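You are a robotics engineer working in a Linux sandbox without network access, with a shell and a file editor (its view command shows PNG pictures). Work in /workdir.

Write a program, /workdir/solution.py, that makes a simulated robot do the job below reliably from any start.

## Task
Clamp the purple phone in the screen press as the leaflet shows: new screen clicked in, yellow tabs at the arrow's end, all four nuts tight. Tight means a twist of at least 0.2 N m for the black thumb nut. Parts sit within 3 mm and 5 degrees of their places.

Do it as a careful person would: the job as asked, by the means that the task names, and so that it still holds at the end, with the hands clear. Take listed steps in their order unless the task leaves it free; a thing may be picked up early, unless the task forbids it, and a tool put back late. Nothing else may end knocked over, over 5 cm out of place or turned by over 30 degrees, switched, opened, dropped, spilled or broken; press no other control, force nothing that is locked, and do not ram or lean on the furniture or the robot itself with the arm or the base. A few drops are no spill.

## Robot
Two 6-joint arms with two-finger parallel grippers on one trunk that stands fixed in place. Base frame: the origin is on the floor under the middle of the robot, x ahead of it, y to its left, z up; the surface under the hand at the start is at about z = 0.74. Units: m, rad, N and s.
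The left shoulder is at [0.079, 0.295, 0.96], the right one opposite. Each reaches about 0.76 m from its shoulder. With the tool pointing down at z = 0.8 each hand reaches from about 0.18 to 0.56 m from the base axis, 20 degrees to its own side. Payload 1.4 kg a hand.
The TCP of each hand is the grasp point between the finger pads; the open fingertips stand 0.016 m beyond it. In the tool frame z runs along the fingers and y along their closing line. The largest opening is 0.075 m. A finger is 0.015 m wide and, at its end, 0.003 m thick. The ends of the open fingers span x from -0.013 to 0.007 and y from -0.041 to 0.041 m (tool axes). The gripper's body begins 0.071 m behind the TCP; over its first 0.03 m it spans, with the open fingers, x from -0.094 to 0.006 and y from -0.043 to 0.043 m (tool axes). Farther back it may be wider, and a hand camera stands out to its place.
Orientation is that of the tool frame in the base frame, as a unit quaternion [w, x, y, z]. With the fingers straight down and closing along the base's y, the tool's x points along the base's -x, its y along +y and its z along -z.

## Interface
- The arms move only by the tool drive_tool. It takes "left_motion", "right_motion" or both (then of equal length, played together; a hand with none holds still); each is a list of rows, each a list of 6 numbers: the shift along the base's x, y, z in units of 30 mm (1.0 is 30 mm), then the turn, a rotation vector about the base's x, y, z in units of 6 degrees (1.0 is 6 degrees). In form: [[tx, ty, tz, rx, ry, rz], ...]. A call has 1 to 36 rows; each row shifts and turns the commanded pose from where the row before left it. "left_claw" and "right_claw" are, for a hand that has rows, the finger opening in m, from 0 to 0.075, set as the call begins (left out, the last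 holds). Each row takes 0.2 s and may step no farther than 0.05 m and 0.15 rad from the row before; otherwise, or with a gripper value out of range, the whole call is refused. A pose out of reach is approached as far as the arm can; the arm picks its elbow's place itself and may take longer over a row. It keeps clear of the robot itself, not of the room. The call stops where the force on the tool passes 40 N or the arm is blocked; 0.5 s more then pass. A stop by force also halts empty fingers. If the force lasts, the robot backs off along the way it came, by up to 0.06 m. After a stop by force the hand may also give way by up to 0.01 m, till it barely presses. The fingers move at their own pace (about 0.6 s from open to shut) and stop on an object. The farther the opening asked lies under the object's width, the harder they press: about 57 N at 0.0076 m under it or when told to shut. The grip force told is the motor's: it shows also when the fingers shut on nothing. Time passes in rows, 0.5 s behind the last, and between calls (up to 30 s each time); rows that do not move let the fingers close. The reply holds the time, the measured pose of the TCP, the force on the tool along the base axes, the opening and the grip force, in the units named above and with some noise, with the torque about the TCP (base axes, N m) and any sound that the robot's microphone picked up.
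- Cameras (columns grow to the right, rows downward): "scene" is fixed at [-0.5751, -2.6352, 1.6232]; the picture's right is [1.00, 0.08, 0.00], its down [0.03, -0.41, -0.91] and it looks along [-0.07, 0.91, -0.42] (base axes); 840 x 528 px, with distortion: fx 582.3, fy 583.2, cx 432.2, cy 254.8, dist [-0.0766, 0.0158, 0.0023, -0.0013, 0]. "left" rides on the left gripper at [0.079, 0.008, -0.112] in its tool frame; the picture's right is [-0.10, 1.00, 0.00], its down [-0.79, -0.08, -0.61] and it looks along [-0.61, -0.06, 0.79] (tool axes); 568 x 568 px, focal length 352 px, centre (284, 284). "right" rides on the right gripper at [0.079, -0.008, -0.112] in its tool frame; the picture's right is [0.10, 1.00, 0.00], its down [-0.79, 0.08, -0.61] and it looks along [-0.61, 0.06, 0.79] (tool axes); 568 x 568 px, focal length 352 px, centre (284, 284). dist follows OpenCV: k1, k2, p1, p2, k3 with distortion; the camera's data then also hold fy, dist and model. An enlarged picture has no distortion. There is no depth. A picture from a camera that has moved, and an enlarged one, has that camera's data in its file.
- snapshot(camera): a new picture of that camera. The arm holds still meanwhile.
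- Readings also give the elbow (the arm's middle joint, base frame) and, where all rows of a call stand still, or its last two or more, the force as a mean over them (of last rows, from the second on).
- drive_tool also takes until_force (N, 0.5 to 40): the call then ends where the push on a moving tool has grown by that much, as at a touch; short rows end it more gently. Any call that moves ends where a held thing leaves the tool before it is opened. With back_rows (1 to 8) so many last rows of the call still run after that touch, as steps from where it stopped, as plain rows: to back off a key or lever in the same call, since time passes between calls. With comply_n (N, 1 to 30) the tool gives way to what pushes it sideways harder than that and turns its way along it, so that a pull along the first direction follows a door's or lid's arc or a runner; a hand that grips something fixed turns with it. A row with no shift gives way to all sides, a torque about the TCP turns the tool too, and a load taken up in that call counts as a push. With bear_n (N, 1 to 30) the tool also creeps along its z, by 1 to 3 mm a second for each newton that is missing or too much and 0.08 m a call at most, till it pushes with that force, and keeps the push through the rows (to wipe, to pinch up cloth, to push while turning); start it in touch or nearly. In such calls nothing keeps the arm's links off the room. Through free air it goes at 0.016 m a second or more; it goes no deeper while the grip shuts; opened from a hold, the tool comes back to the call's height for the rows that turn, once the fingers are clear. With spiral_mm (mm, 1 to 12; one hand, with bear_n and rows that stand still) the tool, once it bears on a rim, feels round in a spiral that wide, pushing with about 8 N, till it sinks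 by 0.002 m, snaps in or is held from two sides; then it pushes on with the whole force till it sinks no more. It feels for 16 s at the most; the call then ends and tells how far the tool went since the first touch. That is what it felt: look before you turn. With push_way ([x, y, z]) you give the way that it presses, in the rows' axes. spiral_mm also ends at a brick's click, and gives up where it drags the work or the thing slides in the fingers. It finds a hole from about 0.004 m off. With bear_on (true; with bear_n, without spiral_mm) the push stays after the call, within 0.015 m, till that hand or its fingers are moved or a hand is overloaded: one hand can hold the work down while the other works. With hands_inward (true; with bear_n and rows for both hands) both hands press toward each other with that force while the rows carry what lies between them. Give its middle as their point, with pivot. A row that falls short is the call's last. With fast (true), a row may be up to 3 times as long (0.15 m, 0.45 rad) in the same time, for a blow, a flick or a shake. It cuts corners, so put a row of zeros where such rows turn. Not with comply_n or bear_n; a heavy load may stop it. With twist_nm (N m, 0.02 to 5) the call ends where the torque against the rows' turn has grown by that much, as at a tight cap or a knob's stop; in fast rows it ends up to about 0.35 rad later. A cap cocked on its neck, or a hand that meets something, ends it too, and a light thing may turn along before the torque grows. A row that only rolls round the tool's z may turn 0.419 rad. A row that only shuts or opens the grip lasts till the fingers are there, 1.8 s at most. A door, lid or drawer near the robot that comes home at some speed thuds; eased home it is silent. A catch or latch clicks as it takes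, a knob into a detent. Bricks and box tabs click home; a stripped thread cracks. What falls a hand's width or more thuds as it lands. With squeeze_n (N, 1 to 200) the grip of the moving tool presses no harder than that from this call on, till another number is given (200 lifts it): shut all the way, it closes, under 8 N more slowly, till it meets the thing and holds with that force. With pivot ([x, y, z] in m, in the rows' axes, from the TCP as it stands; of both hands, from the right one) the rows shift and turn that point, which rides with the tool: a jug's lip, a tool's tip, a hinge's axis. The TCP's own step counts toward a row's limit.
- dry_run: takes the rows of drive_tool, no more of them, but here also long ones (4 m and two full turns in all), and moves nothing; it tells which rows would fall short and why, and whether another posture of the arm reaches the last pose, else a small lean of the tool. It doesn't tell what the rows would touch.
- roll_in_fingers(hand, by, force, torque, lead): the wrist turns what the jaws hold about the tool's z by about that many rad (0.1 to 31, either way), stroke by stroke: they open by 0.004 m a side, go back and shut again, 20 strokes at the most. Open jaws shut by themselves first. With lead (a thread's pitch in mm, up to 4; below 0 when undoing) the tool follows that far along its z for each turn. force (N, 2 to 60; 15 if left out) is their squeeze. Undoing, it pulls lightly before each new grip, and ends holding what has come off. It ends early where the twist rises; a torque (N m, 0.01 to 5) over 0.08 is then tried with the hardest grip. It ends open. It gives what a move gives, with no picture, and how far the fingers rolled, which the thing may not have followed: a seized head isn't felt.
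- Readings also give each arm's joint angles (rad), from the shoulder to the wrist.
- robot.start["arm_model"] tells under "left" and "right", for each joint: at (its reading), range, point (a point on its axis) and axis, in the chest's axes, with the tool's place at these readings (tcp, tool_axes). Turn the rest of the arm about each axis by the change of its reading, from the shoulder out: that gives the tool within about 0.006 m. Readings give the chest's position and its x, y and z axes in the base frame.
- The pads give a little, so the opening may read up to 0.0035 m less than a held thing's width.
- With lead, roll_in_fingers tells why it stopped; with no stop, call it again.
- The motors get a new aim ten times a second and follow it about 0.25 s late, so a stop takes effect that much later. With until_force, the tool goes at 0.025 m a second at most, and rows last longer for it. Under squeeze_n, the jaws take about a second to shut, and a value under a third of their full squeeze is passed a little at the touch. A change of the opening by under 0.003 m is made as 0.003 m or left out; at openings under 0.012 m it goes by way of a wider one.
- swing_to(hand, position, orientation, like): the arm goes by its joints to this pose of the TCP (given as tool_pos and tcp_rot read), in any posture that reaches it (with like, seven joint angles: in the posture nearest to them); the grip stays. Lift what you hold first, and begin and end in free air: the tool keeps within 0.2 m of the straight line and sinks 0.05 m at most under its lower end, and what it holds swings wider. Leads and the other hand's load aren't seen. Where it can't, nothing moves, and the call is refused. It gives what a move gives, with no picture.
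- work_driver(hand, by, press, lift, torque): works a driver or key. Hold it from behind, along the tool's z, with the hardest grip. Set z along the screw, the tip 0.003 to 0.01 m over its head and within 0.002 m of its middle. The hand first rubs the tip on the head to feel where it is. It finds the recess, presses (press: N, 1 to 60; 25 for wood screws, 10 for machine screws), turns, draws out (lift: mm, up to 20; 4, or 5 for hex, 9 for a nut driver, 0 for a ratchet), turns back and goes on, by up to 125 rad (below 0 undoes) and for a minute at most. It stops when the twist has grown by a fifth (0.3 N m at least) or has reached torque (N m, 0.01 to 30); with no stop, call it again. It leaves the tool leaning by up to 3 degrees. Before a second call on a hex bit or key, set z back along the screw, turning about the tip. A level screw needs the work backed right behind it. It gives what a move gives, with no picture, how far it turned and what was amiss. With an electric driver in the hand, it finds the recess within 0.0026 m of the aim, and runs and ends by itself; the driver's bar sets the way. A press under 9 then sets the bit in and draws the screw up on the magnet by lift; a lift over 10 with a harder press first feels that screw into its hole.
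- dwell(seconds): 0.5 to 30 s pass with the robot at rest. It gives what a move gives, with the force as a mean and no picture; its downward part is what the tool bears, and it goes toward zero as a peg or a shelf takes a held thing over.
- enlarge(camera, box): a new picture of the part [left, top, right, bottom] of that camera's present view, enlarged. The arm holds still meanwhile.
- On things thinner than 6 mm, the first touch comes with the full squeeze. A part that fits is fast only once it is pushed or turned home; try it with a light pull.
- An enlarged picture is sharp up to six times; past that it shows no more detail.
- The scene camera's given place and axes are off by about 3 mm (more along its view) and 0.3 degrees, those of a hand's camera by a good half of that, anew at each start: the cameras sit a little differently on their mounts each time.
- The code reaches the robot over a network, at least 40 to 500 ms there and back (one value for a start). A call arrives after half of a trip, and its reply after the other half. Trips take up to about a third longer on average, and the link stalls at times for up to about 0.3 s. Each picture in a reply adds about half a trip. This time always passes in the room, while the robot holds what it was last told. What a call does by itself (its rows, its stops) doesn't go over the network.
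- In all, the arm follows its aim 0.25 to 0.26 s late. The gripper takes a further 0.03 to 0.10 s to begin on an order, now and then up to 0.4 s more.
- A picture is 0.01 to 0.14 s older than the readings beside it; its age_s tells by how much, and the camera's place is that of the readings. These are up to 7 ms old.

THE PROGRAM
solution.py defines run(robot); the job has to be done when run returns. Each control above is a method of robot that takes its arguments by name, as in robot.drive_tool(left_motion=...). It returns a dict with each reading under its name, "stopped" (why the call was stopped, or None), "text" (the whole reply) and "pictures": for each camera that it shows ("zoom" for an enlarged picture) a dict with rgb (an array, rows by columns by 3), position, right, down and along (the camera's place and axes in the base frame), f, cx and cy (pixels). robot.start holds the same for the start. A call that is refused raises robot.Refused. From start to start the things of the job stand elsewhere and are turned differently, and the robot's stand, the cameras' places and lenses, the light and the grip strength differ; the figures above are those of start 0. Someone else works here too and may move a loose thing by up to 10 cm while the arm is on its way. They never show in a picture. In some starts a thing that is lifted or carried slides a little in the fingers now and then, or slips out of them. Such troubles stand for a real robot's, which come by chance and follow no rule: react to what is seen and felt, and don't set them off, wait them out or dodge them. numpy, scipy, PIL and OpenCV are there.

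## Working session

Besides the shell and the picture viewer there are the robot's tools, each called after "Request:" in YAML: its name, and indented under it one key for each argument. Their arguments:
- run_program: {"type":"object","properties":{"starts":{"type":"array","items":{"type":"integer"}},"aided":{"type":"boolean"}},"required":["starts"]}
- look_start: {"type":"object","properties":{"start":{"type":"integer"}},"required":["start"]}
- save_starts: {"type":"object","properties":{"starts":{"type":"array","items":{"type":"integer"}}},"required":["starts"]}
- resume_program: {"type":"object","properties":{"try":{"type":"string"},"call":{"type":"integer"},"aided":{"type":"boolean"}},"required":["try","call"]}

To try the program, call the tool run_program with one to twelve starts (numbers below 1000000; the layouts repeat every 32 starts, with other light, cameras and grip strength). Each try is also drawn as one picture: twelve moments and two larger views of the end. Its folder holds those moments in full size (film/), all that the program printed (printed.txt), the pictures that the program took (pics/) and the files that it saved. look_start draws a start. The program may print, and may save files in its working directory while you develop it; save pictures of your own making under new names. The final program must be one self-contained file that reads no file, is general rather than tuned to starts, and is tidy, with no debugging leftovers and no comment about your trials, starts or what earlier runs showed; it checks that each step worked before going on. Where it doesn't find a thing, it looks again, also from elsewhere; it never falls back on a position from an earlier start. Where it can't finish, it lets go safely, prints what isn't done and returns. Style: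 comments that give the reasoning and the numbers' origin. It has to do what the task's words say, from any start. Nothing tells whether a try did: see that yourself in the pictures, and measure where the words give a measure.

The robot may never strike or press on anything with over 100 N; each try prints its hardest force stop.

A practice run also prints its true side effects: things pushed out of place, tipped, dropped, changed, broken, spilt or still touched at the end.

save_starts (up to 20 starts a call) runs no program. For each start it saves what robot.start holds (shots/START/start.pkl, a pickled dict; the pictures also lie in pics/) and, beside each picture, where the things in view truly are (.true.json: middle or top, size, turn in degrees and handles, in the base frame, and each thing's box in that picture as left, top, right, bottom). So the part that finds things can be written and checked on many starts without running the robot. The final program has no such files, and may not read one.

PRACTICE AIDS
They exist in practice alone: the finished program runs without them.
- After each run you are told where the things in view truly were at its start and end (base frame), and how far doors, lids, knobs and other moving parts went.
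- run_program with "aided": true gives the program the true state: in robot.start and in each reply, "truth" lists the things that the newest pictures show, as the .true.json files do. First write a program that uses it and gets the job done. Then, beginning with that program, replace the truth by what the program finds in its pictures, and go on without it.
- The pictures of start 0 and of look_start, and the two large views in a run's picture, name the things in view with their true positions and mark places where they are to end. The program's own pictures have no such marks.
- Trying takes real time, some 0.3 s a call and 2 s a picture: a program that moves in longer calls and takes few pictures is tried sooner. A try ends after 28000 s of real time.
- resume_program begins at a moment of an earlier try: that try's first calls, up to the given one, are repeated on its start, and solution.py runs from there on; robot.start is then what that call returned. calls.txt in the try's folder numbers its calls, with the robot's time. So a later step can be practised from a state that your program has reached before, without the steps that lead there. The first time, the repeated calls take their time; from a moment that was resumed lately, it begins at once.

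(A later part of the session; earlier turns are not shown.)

Request:
run_program:
  starts: [0,1,2,3,5,6,8,13,14,16,29,30]

```text
start 0: the program ran to its end; ended at 42 s after 27 calls; force stops 0; side effects: none; picture: runs/013_start0/film.png
truly, at the start (base frame, m): screen press base middle [0.524, 0.173, 0.775], turned -76.0 degrees; purple phone middle [0.328, 0.431, 0.756], turned -87.0 degrees; yellow cushion pad middle [0.508, 0.441, 0.756], turned -87.0 degrees; pressure plate middle [0.558, -0.112, 0.757], turned -96.0 degrees; blue end stop middle [0.381, 0.167, 0.753], turned -36.0 degrees; red clamp bar middle [0.484, -0.105, 0.757], turned -96.0 degrees; blue end stop middle [0.292, 0.186, 0.753], turned 172.0 degrees; red clamp bar middle [0.429, -0.099, 0.757], turned -96.0 degrees; new black screen middle [0.418, 0.436, 0.753], turned -87.0 degrees; black thumb nut middle [0.363, 0.092, 0.748], turned 56.0 degrees; black thumb nut middle [0.295, -0.012, 0.748], turned -76.0 degrees; black thumb nut middle [0.366, -0.12, 0.753], turned -96.0 degrees; black thumb nut middle [0.278, -0.194, 0.748], turned 166.0 degrees; clamp rest middle [0.469, -0.103, 0.746], turned -96.0 degrees; phone rest middle [0.418, 0.436, 0.746], turned -87.0 degrees; leaflet middle [0.753, 0.231, 0.873], turned -89.0 degrees
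truly, at the end (base frame, m): screen press base middle [0.524, 0.173, 0.775], turned -76.0 degrees; purple phone middle [0.328, 0.431, 0.756], turned -87.0 degrees; yellow cushion pad middle [0.508, 0.441, 0.756], turned -87.0 degrees; pressure plate middle [0.558, -0.112, 0.757], turned -96.0 degrees; blue end stop middle [0.381, 0.167, 0.753], turned -36.0 degrees; red clamp bar middle [0.484, -0.105, 0.757], turned -96.0 degrees; blue end stop middle [0.292, 0.186, 0.753], turned 172.0 degrees; red clamp bar middle [0.429, -0.099, 0.757], turned -96.0 degrees; new black screen middle [0.418, 0.436, 0.753], turned -87.0 degrees; black thumb nut middle [0.363, 0.092, 0.748], turned 56.0 degrees; black thumb nut middle [0.295, -0.012, 0.748], turned -76.0 degrees; black thumb nut middle [0.366, -0.12, 0.753], turned -96.0 degrees; black thumb nut middle [0.278, -0.194, 0.748], turned 166.0 degrees; phone rest middle [0.418, 0.436, 0.746], turned -87.0 degrees; screw stand middle [0.538, -0.54, 0.746], turned -90.0 degrees; yellow rear shell middle [0.458, -0.74, 0.771], turned -90.0 degrees

start 1: the program ran to its end; ended at 37 s after 27 calls; force stops 0; side effects: none; picture: runs/013_start1/film.png
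truly, at the start (base frame, m): screen press base middle [0.581, 0.248, 0.775], turned 103.0 degrees; purple phone middle [0.401, 0.509, 0.756], turned -96.0 degrees; yellow cushion pad middle [0.58, 0.491, 0.756], turned -96.0 degrees; pressure plate middle [0.567, -0.085, 0.757], turned -105.0 degrees; blue end stop middle [0.422, 0.269, 0.753], turned -53.0 degrees; red clamp bar middle [0.494, -0.065, 0.757], turned -105.0 degrees; blue end stop middle [0.331, 0.245, 0.753], turned 101.0 degrees; red clamp bar middle [0.441, -0.05, 0.757], turned -105.0 degrees; new black screen middle [0.491, 0.5, 0.753], turned -96.0 degrees; black thumb nut middle [0.335, 0.179, 0.748], turned 150.0 degrees; black thumb nut middle [0.342, 0.024, 0.748], turned 95.0 degrees; black thumb nut middle [0.376, -0.061, 0.753], turned -105.0 degrees; black thumb nut middle [0.445, -0.153, 0.753], turned 143.0 degrees; phone rest middle [0.491, 0.5, 0.746], turned -96.0 degrees; knurled thumb screw middle [0.508, -0.635, 0.783], turned -90.0 degrees; screw stand middle [0.588, -0.49, 0.746], turned -90.0 degrees
truly, at the end (base frame, m): screen press base middle [0.581, 0.248, 0.775], turned 103.0 degrees; purple phone middle [0.401, 0.509, 0.756], turned -96.0 degrees; yellow cushion pad middle [0.58, 0.491, 0.756], turned -96.0 degrees; pressure plate middle [0.567, -0.085, 0.757], turned -105.0 degrees; blue end stop middle [0.422, 0.269, 0.753], turned -53.0 degrees; red clamp bar middle [0.494, -0.065, 0.757], turned -105.0 degrees; blue end stop middle [0.331, 0.245, 0.753], turned 101.0 degrees; red clamp bar middle [0.441, -0.05, 0.757], turned -105.0 degrees; new black screen middle [0.491, 0.5, 0.753], turned -96.0 degrees; black thumb nut middle [0.335, 0.179, 0.748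], turned 150.0 degrees; black thumb nut middle [0.342, 0.024, 0.748], turned 95.0 degrees; black thumb nut middle [0.376, -0.061, 0.753], turned -105.0 degrees; black thumb nut middle [0.445, -0.153, 0.753], turned 143.0 degrees; phone rest middle [0.491, 0.5, 0.746], turned -96.0 degrees; knurled thumb screw middle [0.508, -0.635, 0.783], turned -90.0 degrees; screw stand middle [0.588, -0.49, 0.746], turned -90.0 degrees

start 2: the program ran to its end; ended at 37 s after 27 calls; force stops 0; side effects: none; picture: runs/013_start2/film.png
truly, at the start (base frame, m): screen press base middle [0.49, 0.186, 0.775], turned 114.0 degrees; purple phone middle [0.386, 0.473, 0.756], turned -89.0 degrees; yellow cushion pad middle [0.566, 0.475, 0.756], turned -89.0 degrees; pressure plate middle [0.538, -0.13, 0.757], turned -104.0 degrees; blue end stop middle [0.331, 0.291, 0.753], turned 73.0 degrees; red clamp bar middle [0.465, -0.111, 0.757], turned -104.0 degrees; blue end stop middle [0.342, 0.103, 0.753], turned 52.0 degrees; red clamp bar middle [0.412, -0.098, 0.757], turned -104.0 degrees; new black screen middle [0.476, 0.474, 0.753], turned -89.0 degrees; black thumb nut middle [0.32, -0.017, 0.751], turned -86.0 degrees; black thumb nut middle [0.349, -0.069, 0.753], turned 171.0 degrees; black thumb nut middle [0.347, -0.11, 0.753], turned -104.0 degrees; black thumb nut middle [0.256, -0.152, 0.748], turned 59.0 degrees; clamp rest middle [0.451, -0.107, 0.746], turned -104.0 degrees; phone rest middle [0.476, 0.474, 0.746], turned -89.0 degrees
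truly, at the end (base frame, m): screen press base middle [0.49, 0.186, 0.775], turned 114.0 degrees; purple phone middle [0.386, 0.473, 0.756], turned -89.0 degrees; yellow cushion pad middle [0.566, 0.475, 0.756], turned -89.0 degrees; pressure plate middle [0.538, -0.13, 0.757], turned -104.0 degrees; blue end stop middle [0.331, 0.291, 0.753], turned 73.0 degrees; red clamp bar middle [0.465, -0.111, 0.757], turned -104.0 degrees; blue end stop middle [0.342, 0.103, 0.753], turned 52.0 degrees; red clamp bar middle [0.412, -0.098, 0.757], turned -104.0 degrees; new black screen middle [0.476, 0.474, 0.753], turned -89.0 degrees; black thumb nut middle [0.32, -0.017, 0.751], turned -86.0 degrees; black thumb nut middle [0.349, -0.069, 0.753], turned 171.0 degrees; black thumb nut middle [0.347, -0.11, 0.753], turned -104.0 degrees; black thumb nut middle [0.256, -0.152, 0.748], turned 59.0 degrees; phone rest middle [0.476, 0.474, 0.746], turned -89.0 degrees; screw stand middle [0.538, -0.54, 0.746], turned -90.0 degrees; yellow rear shell middle [0.458, -0.74, 0.771], turned -90.0 degrees

start 3: the program ran to its end; ended at 43 s after 27 calls; force stops 0; side effects: none; picture: runs/013_start3/film.png
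truly, at the start (base frame, m): screen press base middle [0.486, 0.173, 0.775], turned -78.0 degrees; purple phone middle [0.367, 0.473, 0.756], turned -79.0 degrees; yellow cushion pad middle [0.544, 0.506, 0.756], turned -79.0 degrees; pressure plate middle [0.567, -0.116, 0.757], turned -89.0 degrees; blue end stop middle [0.321, 0.153, 0.753], turned -1.0 degrees; red clamp bar middle [0.492, -0.118, 0.757], turned -89.0 degrees; blue end stop middle [0.358, 0.291, 0.753], turned -15.0 degrees; red clamp bar middle [0.437, -0.119, 0.757], turned -89.0 degrees; new black screen middle [0.456, 0.49, 0.753], turned -79.0 degrees; black thumb nut middle [0.356, 0.071, 0.748], turned 90.0 degrees; black thumb nut middle [0.283, 0.025, 0.748], turned -39.0 degrees; black thumb nut middle [0.371, -0.135, 0.753], turned -145.0 degrees; black thumb nut middle [0.49, -0.245, 0.753], turned -177.0 degrees; knurled thumb screw middle [0.458, -0.685, 0.783], turned -90.0 degrees; screw stand middle [0.538, -0.54, 0.746], turned -90.0 degrees; yellow rear shell middle [0.458, -0.74, 0.771], turned -90.0 degrees
truly, at the end (base frame, m): screen press base middle [0.486, 0.173, 0.775], turned -78.0 degrees; purple phone middle [0.367, 0.473, 0.756], turned -79.0 degrees; yellow cushion pad middle [0.544, 0.506, 0.756], turned -79.0 degrees; pressure plate middle [0.567, -0.116, 0.757], turned -89.0 degrees; blue end stop middle [0.321, 0.153, 0.753], turned -1.0 degrees; red clamp bar middle [0.492, -0.118, 0.757], turned -89.0 degrees; blue end stop middle [0.358, 0.291, 0.753], turned -15.0 degrees; red clamp bar middle [0.437, -0.119, 0.757], turned -89.0 degrees; new black screen middle [0.456, 0.49, 0.753], turned -79.0 degrees; black thumb nut middle [0.356, 0.071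, 0.748], turned 90.0 degrees; black thumb nut middle [0.283, 0.025, 0.748], turned -39.0 degrees; black thumb nut middle [0.371, -0.135, 0.753], turned -145.0 degrees; black thumb nut middle [0.49, -0.245, 0.753], turned -177.0 degrees; phone rest middle [0.456, 0.49, 0.746], turned -79.0 degrees; screw stand middle [0.538, -0.54, 0.746], turned -90.0 degrees; yellow rear shell middle [0.458, -0.74, 0.771], turned -90.0 degrees

start 5: the program ran to its end; ended at 40 s after 27 calls; force stops 0; side effects: none; picture: runs/013_start5/film.png
truly, at the start (base frame, m): screen press base middle [0.499, 0.199, 0.775], turned -161.0 degrees; purple phone middle [0.365, 0.443, 0.756], turned -87.0 degrees; yellow cushion pad middle [0.545, 0.453, 0.756], turned -87.0 degrees; pressure plate middle [0.56, -0.103, 0.757], turned -93.0 degrees; blue end stop middle [0.313, 0.156, 0.753], turned -53.0 degrees; red clamp bar middle [0.485, -0.098, 0.757], turned -93.0 degrees; blue end stop middle [0.321, 0.274, 0.753], turned -78.0 degrees; red clamp bar middle [0.43, -0.095, 0.757], turned -93.0 degrees; new black screen middle [0.455, 0.448, 0.753], turned -87.0 degrees; black thumb nut middle [0.327, 0.074, 0.748], turned 14.0 degrees; black thumb nut middle [0.359, -0.07, 0.753], turned 154.0 degrees; black thumb nut middle [0.269, -0.108, 0.748], turned 152.0 degrees; black thumb nut middle [0.323, -0.195, 0.751], turned -56.0 degrees; screw stand middle [0.538, -0.54, 0.746], turned -90.0 degrees; knurled thumb screw middle [0.458, -0.685, 0.783], turned -90.0 degrees; yellow rear shell middle [0.458, -0.74, 0.771], turned -90.0 degrees
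truly, at the end (base frame, m): screen press base middle [0.499, 0.199, 0.775], turned -161.0 degrees; purple phone middle [0.365, 0.443, 0.756], turned -87.0 degrees; yellow cushion pad middle [0.545, 0.453, 0.756], turned -87.0 degrees; pressure plate middle [0.56, -0.103, 0.757], turned -93.0 degrees; blue end stop middle [0.313, 0.156, 0.753], turned -53.0 degrees; red clamp bar middle [0.485, -0.098, 0.757], turned -93.0 degrees; blue end stop middle [0.321, 0.274, 0.753], turned -78.0 degrees; red clamp bar middle [0.43, -0.095, 0.757], turned -93.0 degrees; new black screen middle [0.455, 0.448, 0.753], turned -87.0 degrees; black thumb nut middle [0.327, 0.074, 0.748], turned 14.0 degrees; black thumb nut middle [0.359, -0.07, 0.753], turned 154.0 degrees; black thumb nut middle [0.269, -0.108, 0.748], turned 152.0 degrees; black thumb nut middle [0.323, -0.195, 0.751], turned -56.0 degrees; phone rest middle [0.455, 0.448, 0.746], turned -87.0 degrees; screw stand middle [0.538, -0.54, 0.746], turned -90.0 degrees; yellow rear shell middle [0.458, -0.74, 0.771], turned -90.0 degrees

start 6: the program ran to its end; ended at 38 s after 27 calls; force stops 0; side effects: none; picture: runs/013_start6/film.png
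truly, at the start (base frame, m): screen press base middle [0.452, 0.194, 0.775], turned 89.0 degrees; purple phone middle [0.353, 0.516, 0.756], turned -109.0 degrees; yellow cushion pad middle [0.524, 0.458, 0.756], turned -109.0 degrees; pressure plate middle [0.54, -0.107, 0.757], turned -99.0 degrees; blue end stop middle [0.318, 0.162, 0.753], turned -73.0 degrees; red clamp bar middle [0.466, -0.094, 0.757], turned -99.0 degrees; blue end stop middle [0.587, 0.13, 0.753], turned -156.0 degrees; red clamp bar middle [0.412, -0.086, 0.757], turned -99.0 degrees; new black screen middle [0.439, 0.487, 0.753], turned -109.0 degrees; black thumb nut middle [0.387, 0.038, 0.751], turned -35.0 degrees; black thumb nut middle [0.286, 0.083, 0.748], turned 25.0 degrees; black thumb nut middle [0.262, -0.109, 0.748], turned -124.0 degrees; black thumb nut middle [0.338, -0.1, 0.753], turned -72.0 degrees; clamp rest middle [0.451, -0.092, 0.746], turned -99.0 degrees; phone rest middle [0.439, 0.487, 0.746], turned -109.0 degrees; leaflet middle [0.729, 0.197, 0.873], turned -90.0 degrees
truly, at the end (base frame, m): screen press base middle [0.452, 0.194, 0.775], turned 89.0 degrees; purple phone middle [0.353, 0.516, 0.756], turned -109.0 degrees; yellow cushion pad middle [0.524, 0.458, 0.756], turned -109.0 degrees; pressure plate middle [0.54, -0.107, 0.757], turned -99.0 degrees; blue end stop middle [0.318, 0.162, 0.753], turned -73.0 degrees; red clamp bar middle [0.466, -0.094, 0.757], turned -99.0 degrees; blue end stop middle [0.587, 0.13, 0.753], turned -156.0 degrees; red clamp bar middle [0.412, -0.086, 0.757], turned -99.0 degrees; new black screen middle [0.439, 0.487, 0.753], turned -109.0 degrees; black thumb nut middle [0.387, 0.038, 0.751], turned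 -35.0 degrees; black thumb nut middle [0.286, 0.083, 0.748], turned 25.0 degrees; black thumb nut middle [0.262, -0.109, 0.748], turned -124.0 degrees; black thumb nut middle [0.338, -0.1, 0.753], turned -72.0 degrees; phone rest middle [0.439, 0.487, 0.746], turned -109.0 degrees; screw stand middle [0.538, -0.54, 0.746], turned -90.0 degrees; yellow rear shell middle [0.458, -0.74, 0.771], turned -90.0 degrees

start 8: the program ran to its end; ended at 38 s after 27 calls; force stops 0; side effects: none; picture: runs/013_start8/film.png
truly, at the start (base frame, m): screen press base middle [0.412, 0.246, 0.775], turned -167.0 degrees; purple phone middle [0.316, 0.505, 0.756], turned -84.0 degrees; yellow cushion pad middle [0.495, 0.524, 0.756], turned -84.0 degrees; pressure plate middle [0.509, 0.008, 0.757], turned -89.0 degrees; blue end stop middle [0.243, 0.321, 0.753], turned 92.0 degrees; red clamp bar middle [0.434, 0.007, 0.757], turned -89.0 degrees; blue end stop middle [0.242, 0.184, 0.753], turned -114.0 degrees; red clamp bar middle [0.379, 0.006, 0.757], turned -89.0 degrees; new black screen middle [0.406, 0.515, 0.753], turned -84.0 degrees; black thumb nut middle [0.232, 0.115, 0.748], turned 180.0 degrees; black thumb nut middle [0.267, 0.075, 0.753], turned 99.0 degrees; black thumb nut middle [0.365, -0.154, 0.748], turned 11.0 degrees; screw stand middle [0.488, -0.49, 0.746], turned -90.0 degrees; knurled thumb screw middle [0.408, -0.635, 0.783], turned -90.0 degrees; clamp rest middle [0.419, 0.006, 0.746], turned -89.0 degrees; phone rest middle [0.406, 0.515, 0.746], turned -84.0 degrees
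truly, at the end (base frame, m): screen press base middle [0.412, 0.246, 0.775], turned -167.0 degrees; purple phone middle [0.316, 0.505, 0.756], turned -84.0 degrees; yellow cushion pad middle [0.495, 0.524, 0.756], turned -84.0 degrees; pressure plate middle [0.509, 0.008, 0.757], turned -89.0 degrees; blue end stop middle [0.243, 0.321, 0.753], turned 92.0 degrees; red clamp bar middle [0.434, 0.007, 0.757], turned -89.0 degrees; blue end stop middle [0.242, 0.184, 0.753], turned -114.0 degrees; red clamp bar middle [0.379, 0.006, 0.757], turned -89.0 degrees; new black screen middle [0.406, 0.515, 0.753], turned -84.0 degrees; black thumb nut middle [0.232, 0.115, 0.748], turned 180.0 degrees; black thumb nut middle [0.267, 0.075, 0.753], turned 99.0 degrees; black thumb nut middle [0.252, -0.069, 0.748], turned -135.0 degrees; black thumb nut middle [0.365, -0.154, 0.748], turned 11.0 degrees; phone rest middle [0.406, 0.515, 0.746], turned -84.0 degrees; screw stand middle [0.488, -0.49, 0.746], turned -90.0 degrees; yellow rear shell middle [0.408, -0.69, 0.771], turned -90.0 degrees

start 13: the program ran to its end; ended at 47 s after 27 calls; force stops 0; side effects: none; picture: runs/013_start13/film.png
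truly, at the start (base frame, m): screen press base middle [0.555, 0.175, 0.775], turned -110.0 degrees; purple phone middle [0.385, 0.482, 0.756], turned -89.0 degrees; yellow cushion pad middle [0.565, 0.485, 0.756], turned -89.0 degrees; pressure plate middle [0.596, -0.127, 0.757], turned -92.0 degrees; blue end stop middle [0.41, 0.252, 0.753], turned -76.0 degrees; red clamp bar middle [0.521, -0.124, 0.757], turned -92.0 degrees; blue end stop middle [0.393, 0.137, 0.753], turned 104.0 degrees; red clamp bar middle [0.467, -0.122, 0.757], turned -92.0 degrees; new black screen middle [0.475, 0.484, 0.753], turned -89.0 degrees; black thumb nut middle [0.418, 0.059, 0.748], turned 11.0 degrees; black thumb nut middle [0.369, 0.047, 0.748], turned 109.0 degrees; black thumb nut middle [0.32, -0.134, 0.748], turned 97.0 degrees; black thumb nut middle [0.447, -0.248, 0.753], turned -1.0 degrees; phone rest middle [0.475, 0.484, 0.746], turned -89.0 degrees; clamp rest middle [0.507, -0.124, 0.746], turned -92.0 degrees
truly, at the end (base frame, m): screen press base middle [0.555, 0.175, 0.775], turned -110.0 degrees; purple phone middle [0.385, 0.482, 0.756], turned -89.0 degrees; yellow cushion pad middle [0.565, 0.485, 0.756], turned -89.0 degrees; pressure plate middle [0.596, -0.127, 0.757], turned -92.0 degrees; blue end stop middle [0.41, 0.252, 0.753], turned -76.0 degrees; red clamp bar middle [0.521, -0.124, 0.757], turned -92.0 degrees; blue end stop middle [0.393, 0.137, 0.753], turned 104.0 degrees; red clamp bar middle [0.467, -0.122, 0.757], turned -92.0 degrees; new black screen middle [0.475, 0.484, 0.753], turned -89.0 degrees; black thumb nut middle [0.418, 0.059, 0.748], turned 11.0 degrees; black thumb nut middle [0.369, 0.047, 0.748], turned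 109.0 degrees; black thumb nut middle [0.32, -0.134, 0.748], turned 97.0 degrees; black thumb nut middle [0.447, -0.248, 0.753], turned -1.0 degrees; phone rest middle [0.475, 0.484, 0.746], turned -89.0 degrees; screw stand middle [0.588, -0.54, 0.746], turned -90.0 degrees; yellow rear shell middle [0.508, -0.74, 0.771], turned -90.0 degrees

start 14: the program ran to its end; ended at 51 s after 27 calls; force stops 0; side effects: none; picture: runs/013_start14/film.png
truly, at the start (base frame, m): screen press base middle [0.469, 0.28, 0.775], turned 169.0 degrees; purple phone middle [0.332, 0.557, 0.756], turned -93.0 degrees; yellow cushion pad middle [0.512, 0.549, 0.756], turned -93.0 degrees; pressure plate middle [0.555, 0.068, 0.757], turned -88.0 degrees; blue end stop middle [0.305, 0.369, 0.753], turned 94.0 degrees; red clamp bar middle [0.48, 0.065, 0.757], turned -88.0 degrees; blue end stop middle [0.283, 0.18, 0.753], turned 22.0 degrees; red clamp bar middle [0.425, 0.063, 0.757], turned -88.0 degrees; new black screen middle [0.422, 0.553, 0.753], turned -93.0 degrees; black thumb nut middle [0.389, 0.16, 0.753], turned -55.0 degrees; black thumb nut middle [0.364, 0.089, 0.753], turned -88.0 degrees; black thumb nut middle [0.289, 0.057, 0.748], turned -125.0 degrees; black thumb nut middle [0.45, -0.139, 0.748], turned -150.0 degrees; clamp rest middle [0.465, 0.064, 0.746], turned -88.0 degrees; phone rest middle [0.422, 0.553, 0.746], turned -93.0 degrees
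truly, at the end (base frame, m): screen press base middle [0.469, 0.28, 0.775], turned 169.0 degrees; purple phone middle [0.332, 0.557, 0.756], turned -93.0 degrees; yellow cushion pad middle [0.512, 0.549, 0.756], turned -93.0 degrees; pressure plate middle [0.555, 0.068, 0.757], turned -88.0 degrees; blue end stop middle [0.305, 0.369, 0.753], turned 94.0 degrees; red clamp bar middle [0.48, 0.065, 0.757], turned -88.0 degrees; blue end stop middle [0.283, 0.18, 0.753], turned 22.0 degrees; red clamp bar middle [0.425, 0.063, 0.757], turned -88.0 degrees; new black screen middle [0.422, 0.553, 0.753], turned -93.0 degrees; black thumb nut middle [0.389, 0.16, 0.753], turned -55.0 degrees; black thumb nut middle [0.364, 0.089, 0.753], turned -88.0 degrees; black thumb nut middle [0.289, 0.057, 0.748], turned -125.0 degrees; black thumb nut middle [0.45, -0.139, 0.748], turned -150.0 degrees; phone rest middle [0.422, 0.553, 0.746], turned -93.0 degrees; knurled thumb screw middle [0.458, -0.585, 0.783], turned -90.0 degrees; yellow rear shell middle [0.458, -0.64, 0.771], turned -90.0 degrees

start 16: the program ran to its end; ended at 36 s after 27 calls; force stops 0; side effects: none; picture: runs/013_start16/film.png
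truly, at the start (base frame, m): screen press base middle [0.517, 0.073, 0.775], turned -110.0 degrees; purple phone middle [0.372, 0.341, 0.756], turned -84.0 degrees; yellow cushion pad middle [0.551, 0.36, 0.756], turned -84.0 degrees; pressure plate middle [0.565, -0.193, 0.757], turned -89.0 degrees; blue end stop middle [0.332, 0.084, 0.753], turned 109.0 degrees; red clamp bar middle [0.49, -0.195, 0.757], turned -89.0 degrees; blue end stop middle [0.369, -0.034, 0.753], turned -111.0 degrees; red clamp bar middle [0.435, -0.196, 0.757], turned -89.0 degrees; new black screen middle [0.462, 0.351, 0.753], turned -84.0 degrees; black thumb nut middle [0.435, -0.108, 0.753], turned 89.0 degrees; black thumb nut middle [0.271, -0.2, 0.748], turned 21.0 degrees; black thumb nut middle [0.397, -0.326, 0.753], turned 176.0 degrees; black thumb nut middle [0.273, -0.288, 0.748], turned -17.0 degrees; clamp rest middle [0.475, -0.196, 0.746], turned -89.0 degrees; phone rest middle [0.462, 0.351, 0.746], turned -84.0 degrees; knurled thumb screw middle [0.458, -0.785, 0.783], turned -90.0 degrees
truly, at the end (base frame, m): screen press base middle [0.517, 0.073, 0.775], turned -110.0 degrees; purple phone middle [0.372, 0.341, 0.756], turned -84.0 degrees; yellow cushion pad middle [0.551, 0.36, 0.756], turned -84.0 degrees; pressure plate middle [0.565, -0.193, 0.757], turned -89.0 degrees; blue end stop middle [0.332, 0.084, 0.753], turned 109.0 degrees; red clamp bar middle [0.49, -0.195, 0.757], turned -89.0 degrees; blue end stop middle [0.369, -0.034, 0.753], turned -111.0 degrees; red clamp bar middle [0.435, -0.196, 0.757], turned -89.0 degrees; new black screen middle [0.462, 0.351, 0.753], turned -84.0 degrees; black thumb nut middle [0.435, -0.108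, 0.753], turned 89.0 degrees; black thumb nut middle [0.397, -0.326, 0.753], turned 176.0 degrees; black thumb nut middle [0.273, -0.288, 0.748], turned -17.0 degrees; phone rest middle [0.462, 0.351, 0.746], turned -84.0 degrees; clamp rest middle [0.475, -0.196, 0.746], turned -89.0 degrees; screw stand middle [0.538, -0.64, 0.746], turned -90.0 degrees

start 29: the program ran to its end; ended at 41 s after 27 calls; force stops 0; side effects: none; picture: runs/013_start29/film.png
truly, at the start (base frame, m): screen press base middle [0.563, 0.185, 0.775], turned -3.0 degrees; purple phone middle [0.46, 0.544, 0.756], turned -97.0 degrees; yellow cushion pad middle [0.639, 0.523, 0.756], turned -97.0 degrees; pressure plate middle [0.661, -0.025, 0.757], turned -94.0 degrees; blue end stop middle [0.46, 0.316, 0.753], turned -11.0 degrees; red clamp bar middle [0.587, -0.02, 0.757], turned -94.0 degrees; blue end stop middle [0.4, 0.218, 0.753], turned -5.0 degrees; red clamp bar middle [0.532, -0.016, 0.757], turned -94.0 degrees; new black screen middle [0.55, 0.534, 0.753], turned -97.0 degrees; black thumb nut middle [0.549, 0.078, 0.753], turned 15.0 degrees; black thumb nut middle [0.462, 0.055, 0.753], turned -104.0 degrees; black thumb nut middle [0.384, -0.023, 0.748], turned 157.0 degrees; black thumb nut middle [0.46, -0.183, 0.748], turned -175.0 degrees; clamp rest middle [0.572, -0.019, 0.746], turned -94.0 degrees; phone rest middle [0.55, 0.534, 0.746], turned -97.0 degrees
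truly, at the end (base frame, m): screen press base middle [0.563, 0.185, 0.775], turned -3.0 degrees; purple phone middle [0.46, 0.544, 0.756], turned -97.0 degrees; yellow cushion pad middle [0.639, 0.523, 0.756], turned -97.0 degrees; pressure plate middle [0.661, -0.025, 0.757], turned -94.0 degrees; blue end stop middle [0.46, 0.316, 0.753], turned -11.0 degrees; red clamp bar middle [0.587, -0.02, 0.757], turned -94.0 degrees; blue end stop middle [0.4, 0.218, 0.753], turned -5.0 degrees; red clamp bar middle [0.532, -0.016, 0.757], turned -94.0 degrees; new black screen middle [0.55, 0.534, 0.753], turned -97.0 degrees; black thumb nut middle [0.549, 0.078, 0.753], turned 15.0 degrees; black thumb nut middle [0.462, 0.055, 0.753], turned -104.0 degrees; black thumb nut middle [0.384, -0.023, 0.748], turned 157.0 degrees; black thumb nut middle [0.46, -0.183, 0.748], turned -175.0 degrees; phone rest middle [0.55, 0.534, 0.746], turned -97.0 degrees; knurled thumb screw middle [0.558, -0.635, 0.783], turned -90.0 degrees; yellow rear shell middle [0.558, -0.69, 0.771], turned -90.0 degrees

start 30: the program ran to its end; ended at 47 s after 27 calls; force stops 0; side effects: none; picture: runs/013_start30/film.png
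truly, at the start (base frame, m): screen press base middle [0.6, 0.057, 0.775], turned -4.0 degrees; purple phone middle [0.466, 0.343, 0.756], turned -83.0 degrees; yellow cushion pad middle [0.644, 0.365, 0.756], turned -83.0 degrees; pressure plate middle [0.658, -0.21, 0.757], turned -95.0 degrees; blue end stop middle [0.449, 0.16, 0.753], turned 170.0 degrees; red clamp bar middle [0.583, -0.204, 0.757], turned -95.0 degrees; blue end stop middle [0.413, 0.04, 0.753], turned -55.0 degrees; red clamp bar middle [0.528, -0.199, 0.757], turned -95.0 degrees; new black screen middle [0.555, 0.354, 0.753], turned -83.0 degrees; black thumb nut middle [0.385, -0.034, 0.748], turned -6.0 degrees; black thumb nut middle [0.451, -0.029, 0.748], turned -21.0 degrees; black thumb nut middle [0.384, -0.146, 0.748], turned -37.0 degrees; black thumb nut middle [0.529, -0.292, 0.753], turned 51.0 degrees; clamp rest middle [0.568, -0.202, 0.746], turned -95.0 degrees; phone rest middle [0.555, 0.354, 0.746], turned -83.0 degrees
truly, at the end (base frame, m): screen press base middle [0.6, 0.057, 0.775], turned -4.0 degrees; purple phone middle [0.466, 0.343, 0.756], turned -83.0 degrees; yellow cushion pad middle [0.644, 0.365, 0.756], turned -83.0 degrees; pressure plate middle [0.658, -0.21, 0.757], turned -95.0 degrees; blue end stop middle [0.449, 0.16, 0.753], turned 170.0 degrees; red clamp bar middle [0.583, -0.204, 0.757], turned -95.0 degrees; blue end stop middle [0.413, 0.04, 0.753], turned -55.0 degrees; red clamp bar middle [0.528, -0.199, 0.757], turned -95.0 degrees; new black screen middle [0.555, 0.354, 0.753], turned -83.0 degrees; black thumb nut middle [0.385, -0.034, 0.748], turned -6.0 degrees; black thumb nut middle [0.451, -0.029, 0.748], turned -21.0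 degrees; black thumb nut middle [0.384, -0.146, 0.748], turned -37.0 degrees; black thumb nut middle [0.529, -0.292, 0.753], turned 51.0 degrees; phone rest middle [0.555, 0.354, 0.746], turned -83.0 degrees; clamp rest middle [0.568, -0.202, 0.746], turned -95.0 degrees
```

```bash
cd /workdir; ls; ls dev dev/src; cat dev/build.sh; cat dev/src/10_geom.py
```

```text
__pycache__
dev
pics
runs
shots
solution.py
start0
dev:
base0.py
build.sh
calib.py
camerr.py
collect_arm.py
d_survey.py
env.py
errdata.pkl
init.pkl
kin.py
kin0.py
layouts.png
layouts.py
lm.py
m.py
models0.py
src
t1.py
t2.py
t3.py
t4.py
t5.py
v.png

dev/src:
10_geom.py
20_shapes.py
30_vision.py
40_arm.py
50_world.py
#!/bin/bash
# build.sh [extra files]: concatenate the sources (and test drivers) into solution.py
cd /workdir; cat dev/src/*.py "$@" > solution.py; python3 -m py_compile solution.py
import cv2
import numpy as np
from scipy.ndimage import gaussian_filter1d
from scipy.optimize import least_squares
from scipy.spatial import ConvexHull
from scipy.spatial.transform import Rotation

MM = 1e-3
DEG = np.pi / 180
UP = np.array([0.0, 0.0, 1.0])


# ---------------------------------------------------------------- poses (4 x 4 matrices)

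def rot_x(a):
    c, s = np.cos(a), np.sin(a)
    return np.array([[1, 0, 0, 0], [0, c, -s, 0], [0, s, c, 0], [0, 0, 0, 1.0]])


def rot_y(a):
    c, s = np.cos(a), np.sin(a)
    return np.array([[c, 0, s, 0], [0, 1, 0, 0], [-s, 0, c, 0], [0, 0, 0, 1.0]])


def rot_z(a):
    c, s = np.cos(a), np.sin(a)
    return np.array([[c, -s, 0, 0], [s, c, 0, 0], [0, 0, 1, 0], [0, 0, 0, 1.0]])


def shift(x=0.0, y=0.0, z=0.0):
    pose = np.eye(4)
    pose[:3, 3] = x, y, z
    return pose


def flat(x, y, z, yaw):
    """Pose of a thing that lies level."""
    return shift(x, y, z) @ rot_z(yaw)


def inv(pose):
    out = np.eye(4)
    out[:3, :3] = pose[:3, :3].T
    out[:3, 3] = -out[:3, :3] @ pose[:3, 3]
    return out


def apply(pose, points):
    return np.asarray(points, float) @ pose[:3, :3].T + pose[:3, 3]


def moved(pose, step):
    """The pose shifted by step[:3] and turned about its own origin by step[3:], in the outer axes."""
    out = pose.copy()
    out[:3, :3] = cv2.Rodrigues(np.array(step[3:], float))[0] @ pose[:3, :3]
    out[:3, 3] += step[:3]
    return out


def between(start, end):
    """The step that takes start to end: moved(start, step) == end."""
    turn = Rotation.from_matrix(end[:3, :3] @ start[:3, :3].T).as_rotvec()
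    return np.r_[end[:3, 3] - start[:3, 3], turn]


def raised(pose, height):
    return shift(z=height) @ pose


def yaw_of(pose):
    return np.arctan2(pose[1, 0], pose[0, 0])


def tilt_of(pose):
    return np.arccos(np.clip(pose[2, 2], -1, 1))


def wrap(angle):
    return (angle + np.pi) % (2 * np.pi) - np.pi


def norm(vector):
    return float(np.linalg.norm(vector))


def pointing(yaw, pitch=0.0, lean=0.0):
    """Tool axes: straight down, then leaned about its x, pitched about the closing line
    (above zero the camera's side dips) and turned about the vertical."""
    return rot_z(yaw) @ rot_y(-pitch) @ rot_x(lean) @ np.diag([-1.0, 1, -1, 1])


# ---------------------------------------------------------------- the arms' links
# Lengths and ranges are those of robot.start["arm_model"], turned to the upright posture.
# Joints: swivel, shoulder, elbow, wrist pitch, wrist yaw, roll; the right arm mirrors the left.

SIDE = {"left": 1, "right": -1}
UPPER_ARM, FOREARM, ELBOW_OFFSET = 0.264, 0.245, 0.06
WRIST, HAND, CRANK = 0.074, 0.1663, 0.044
STRETCHED = np.arctan2(ELBOW_OFFSET, FOREARM)
JOINT_LOW = np.array([-2.583, -1.536, -np.inf, -1.536, 0.035, -2.059])
JOINT_HIGH = np.array([3.019, 2.059, 3.054, 1.536, 3.107, 2.059])


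def swivel_axis(hand):
    return np.array([0.06, 0.3 * SIDE[hand], 0.96])


def link_frames(hand, q):
    """The frame behind each joint, and last the tool's."""
    side = SIDE[hand]
    steps = [shift(*swivel_axis(hand)) @ rot_z(-side * q[0]),
             shift(0.02) @ rot_y(q[1]),
             shift(z=UPPER_ARM) @ rot_y(q[2]),
             shift(-ELBOW_OFFSET, 0, FOREARM) @ rot_y(q[3]),
             shift(z=WRIST) @ rot_x(-side * (q[4] - np.pi / 2)),
             rot_z(-side * q[5]),
             shift(CRANK, 0, HAND)]
    frames = steps[:1]
    for step in steps[1:]:
        frames.append(frames[-1] @ step)
    return frames


def forward(hand, q):
    return link_frames(hand, q)[-1]


def inverse(hand, pose):
    """Joint angles (elbow up) for a tool pose; out of reach the elbow comes out bent backwards."""
    side = SIDE[hand]
    wrist = apply(pose, [-CRANK, 0, -HAND]) - swivel_axis(hand)
    swivel = np.arctan2(wrist[1], wrist[0])
    m = rot_z(-swivel) @ pose
    pitch = np.arctan2(m[0, 2], m[2, 2]) % (2 * np.pi)
    out = np.hypot(wrist[0], wrist[1]) - 0.02 - WRIST * np.sin(pitch)
    up = wrist[2] - WRIST * np.cos(pitch)
    lower = np.hypot(ELBOW_OFFSET, FOREARM)
    cosine = (out ** 2 + up ** 2 - UPPER_ARM ** 2 - lower ** 2) / (2 * UPPER_ARM * lower)
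    bend = np.arccos(max(cosine, -1)) if cosine <= 1 else -np.sqrt(2 * (cosine - 1))
    shoulder = np.arctan2(out, up) - np.arctan2(lower * np.sin(bend), UPPER_ARM + lower * np.cos(bend))
    return np.array([-side * swivel, shoulder, bend + STRETCHED, pitch - shoulder - bend - STRETCHED,
                     np.pi / 2 + side * np.arcsin(np.clip(m[1, 2], -1, 1)), -side * np.arctan2(m[1, 0], m[1, 1])])


def room(q):
    """Room to the nearest joint limit in rad. The arm stops 0.13 rad short of full stretch,
    and the room there is counted in length: 0.1 stands for 15 mm of reach."""
    bend = q[2] - STRETCHED
    return min(np.min(q - JOINT_LOW), np.min(JOINT_HIGH - q), 0.43 * (bend * abs(bend) - 0.13 ** 2))


def gravity_torques(hand, q):
    """Rough load (N m) on shoulder, elbow and wrist pitch; the links bend in step with it."""
    frames = link_frames(hand, q)
    masses = [(1, [0, 0, 0.13], 1.5), (2, [-0.05, 0, 0.12], 1.0), (3, [0, 0, 0.05], 0.45), (5, [0, 0, 0.07], 1.1)]
    outward = frames[0][:3, 0]
    return np.array([sum(9.8 * mass * outward @ (apply(frames[link], centre) - frames[joint][:3, 3])
                         for link, centre, mass in masses if link >= joint) for joint in (1, 2, 3)])
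```

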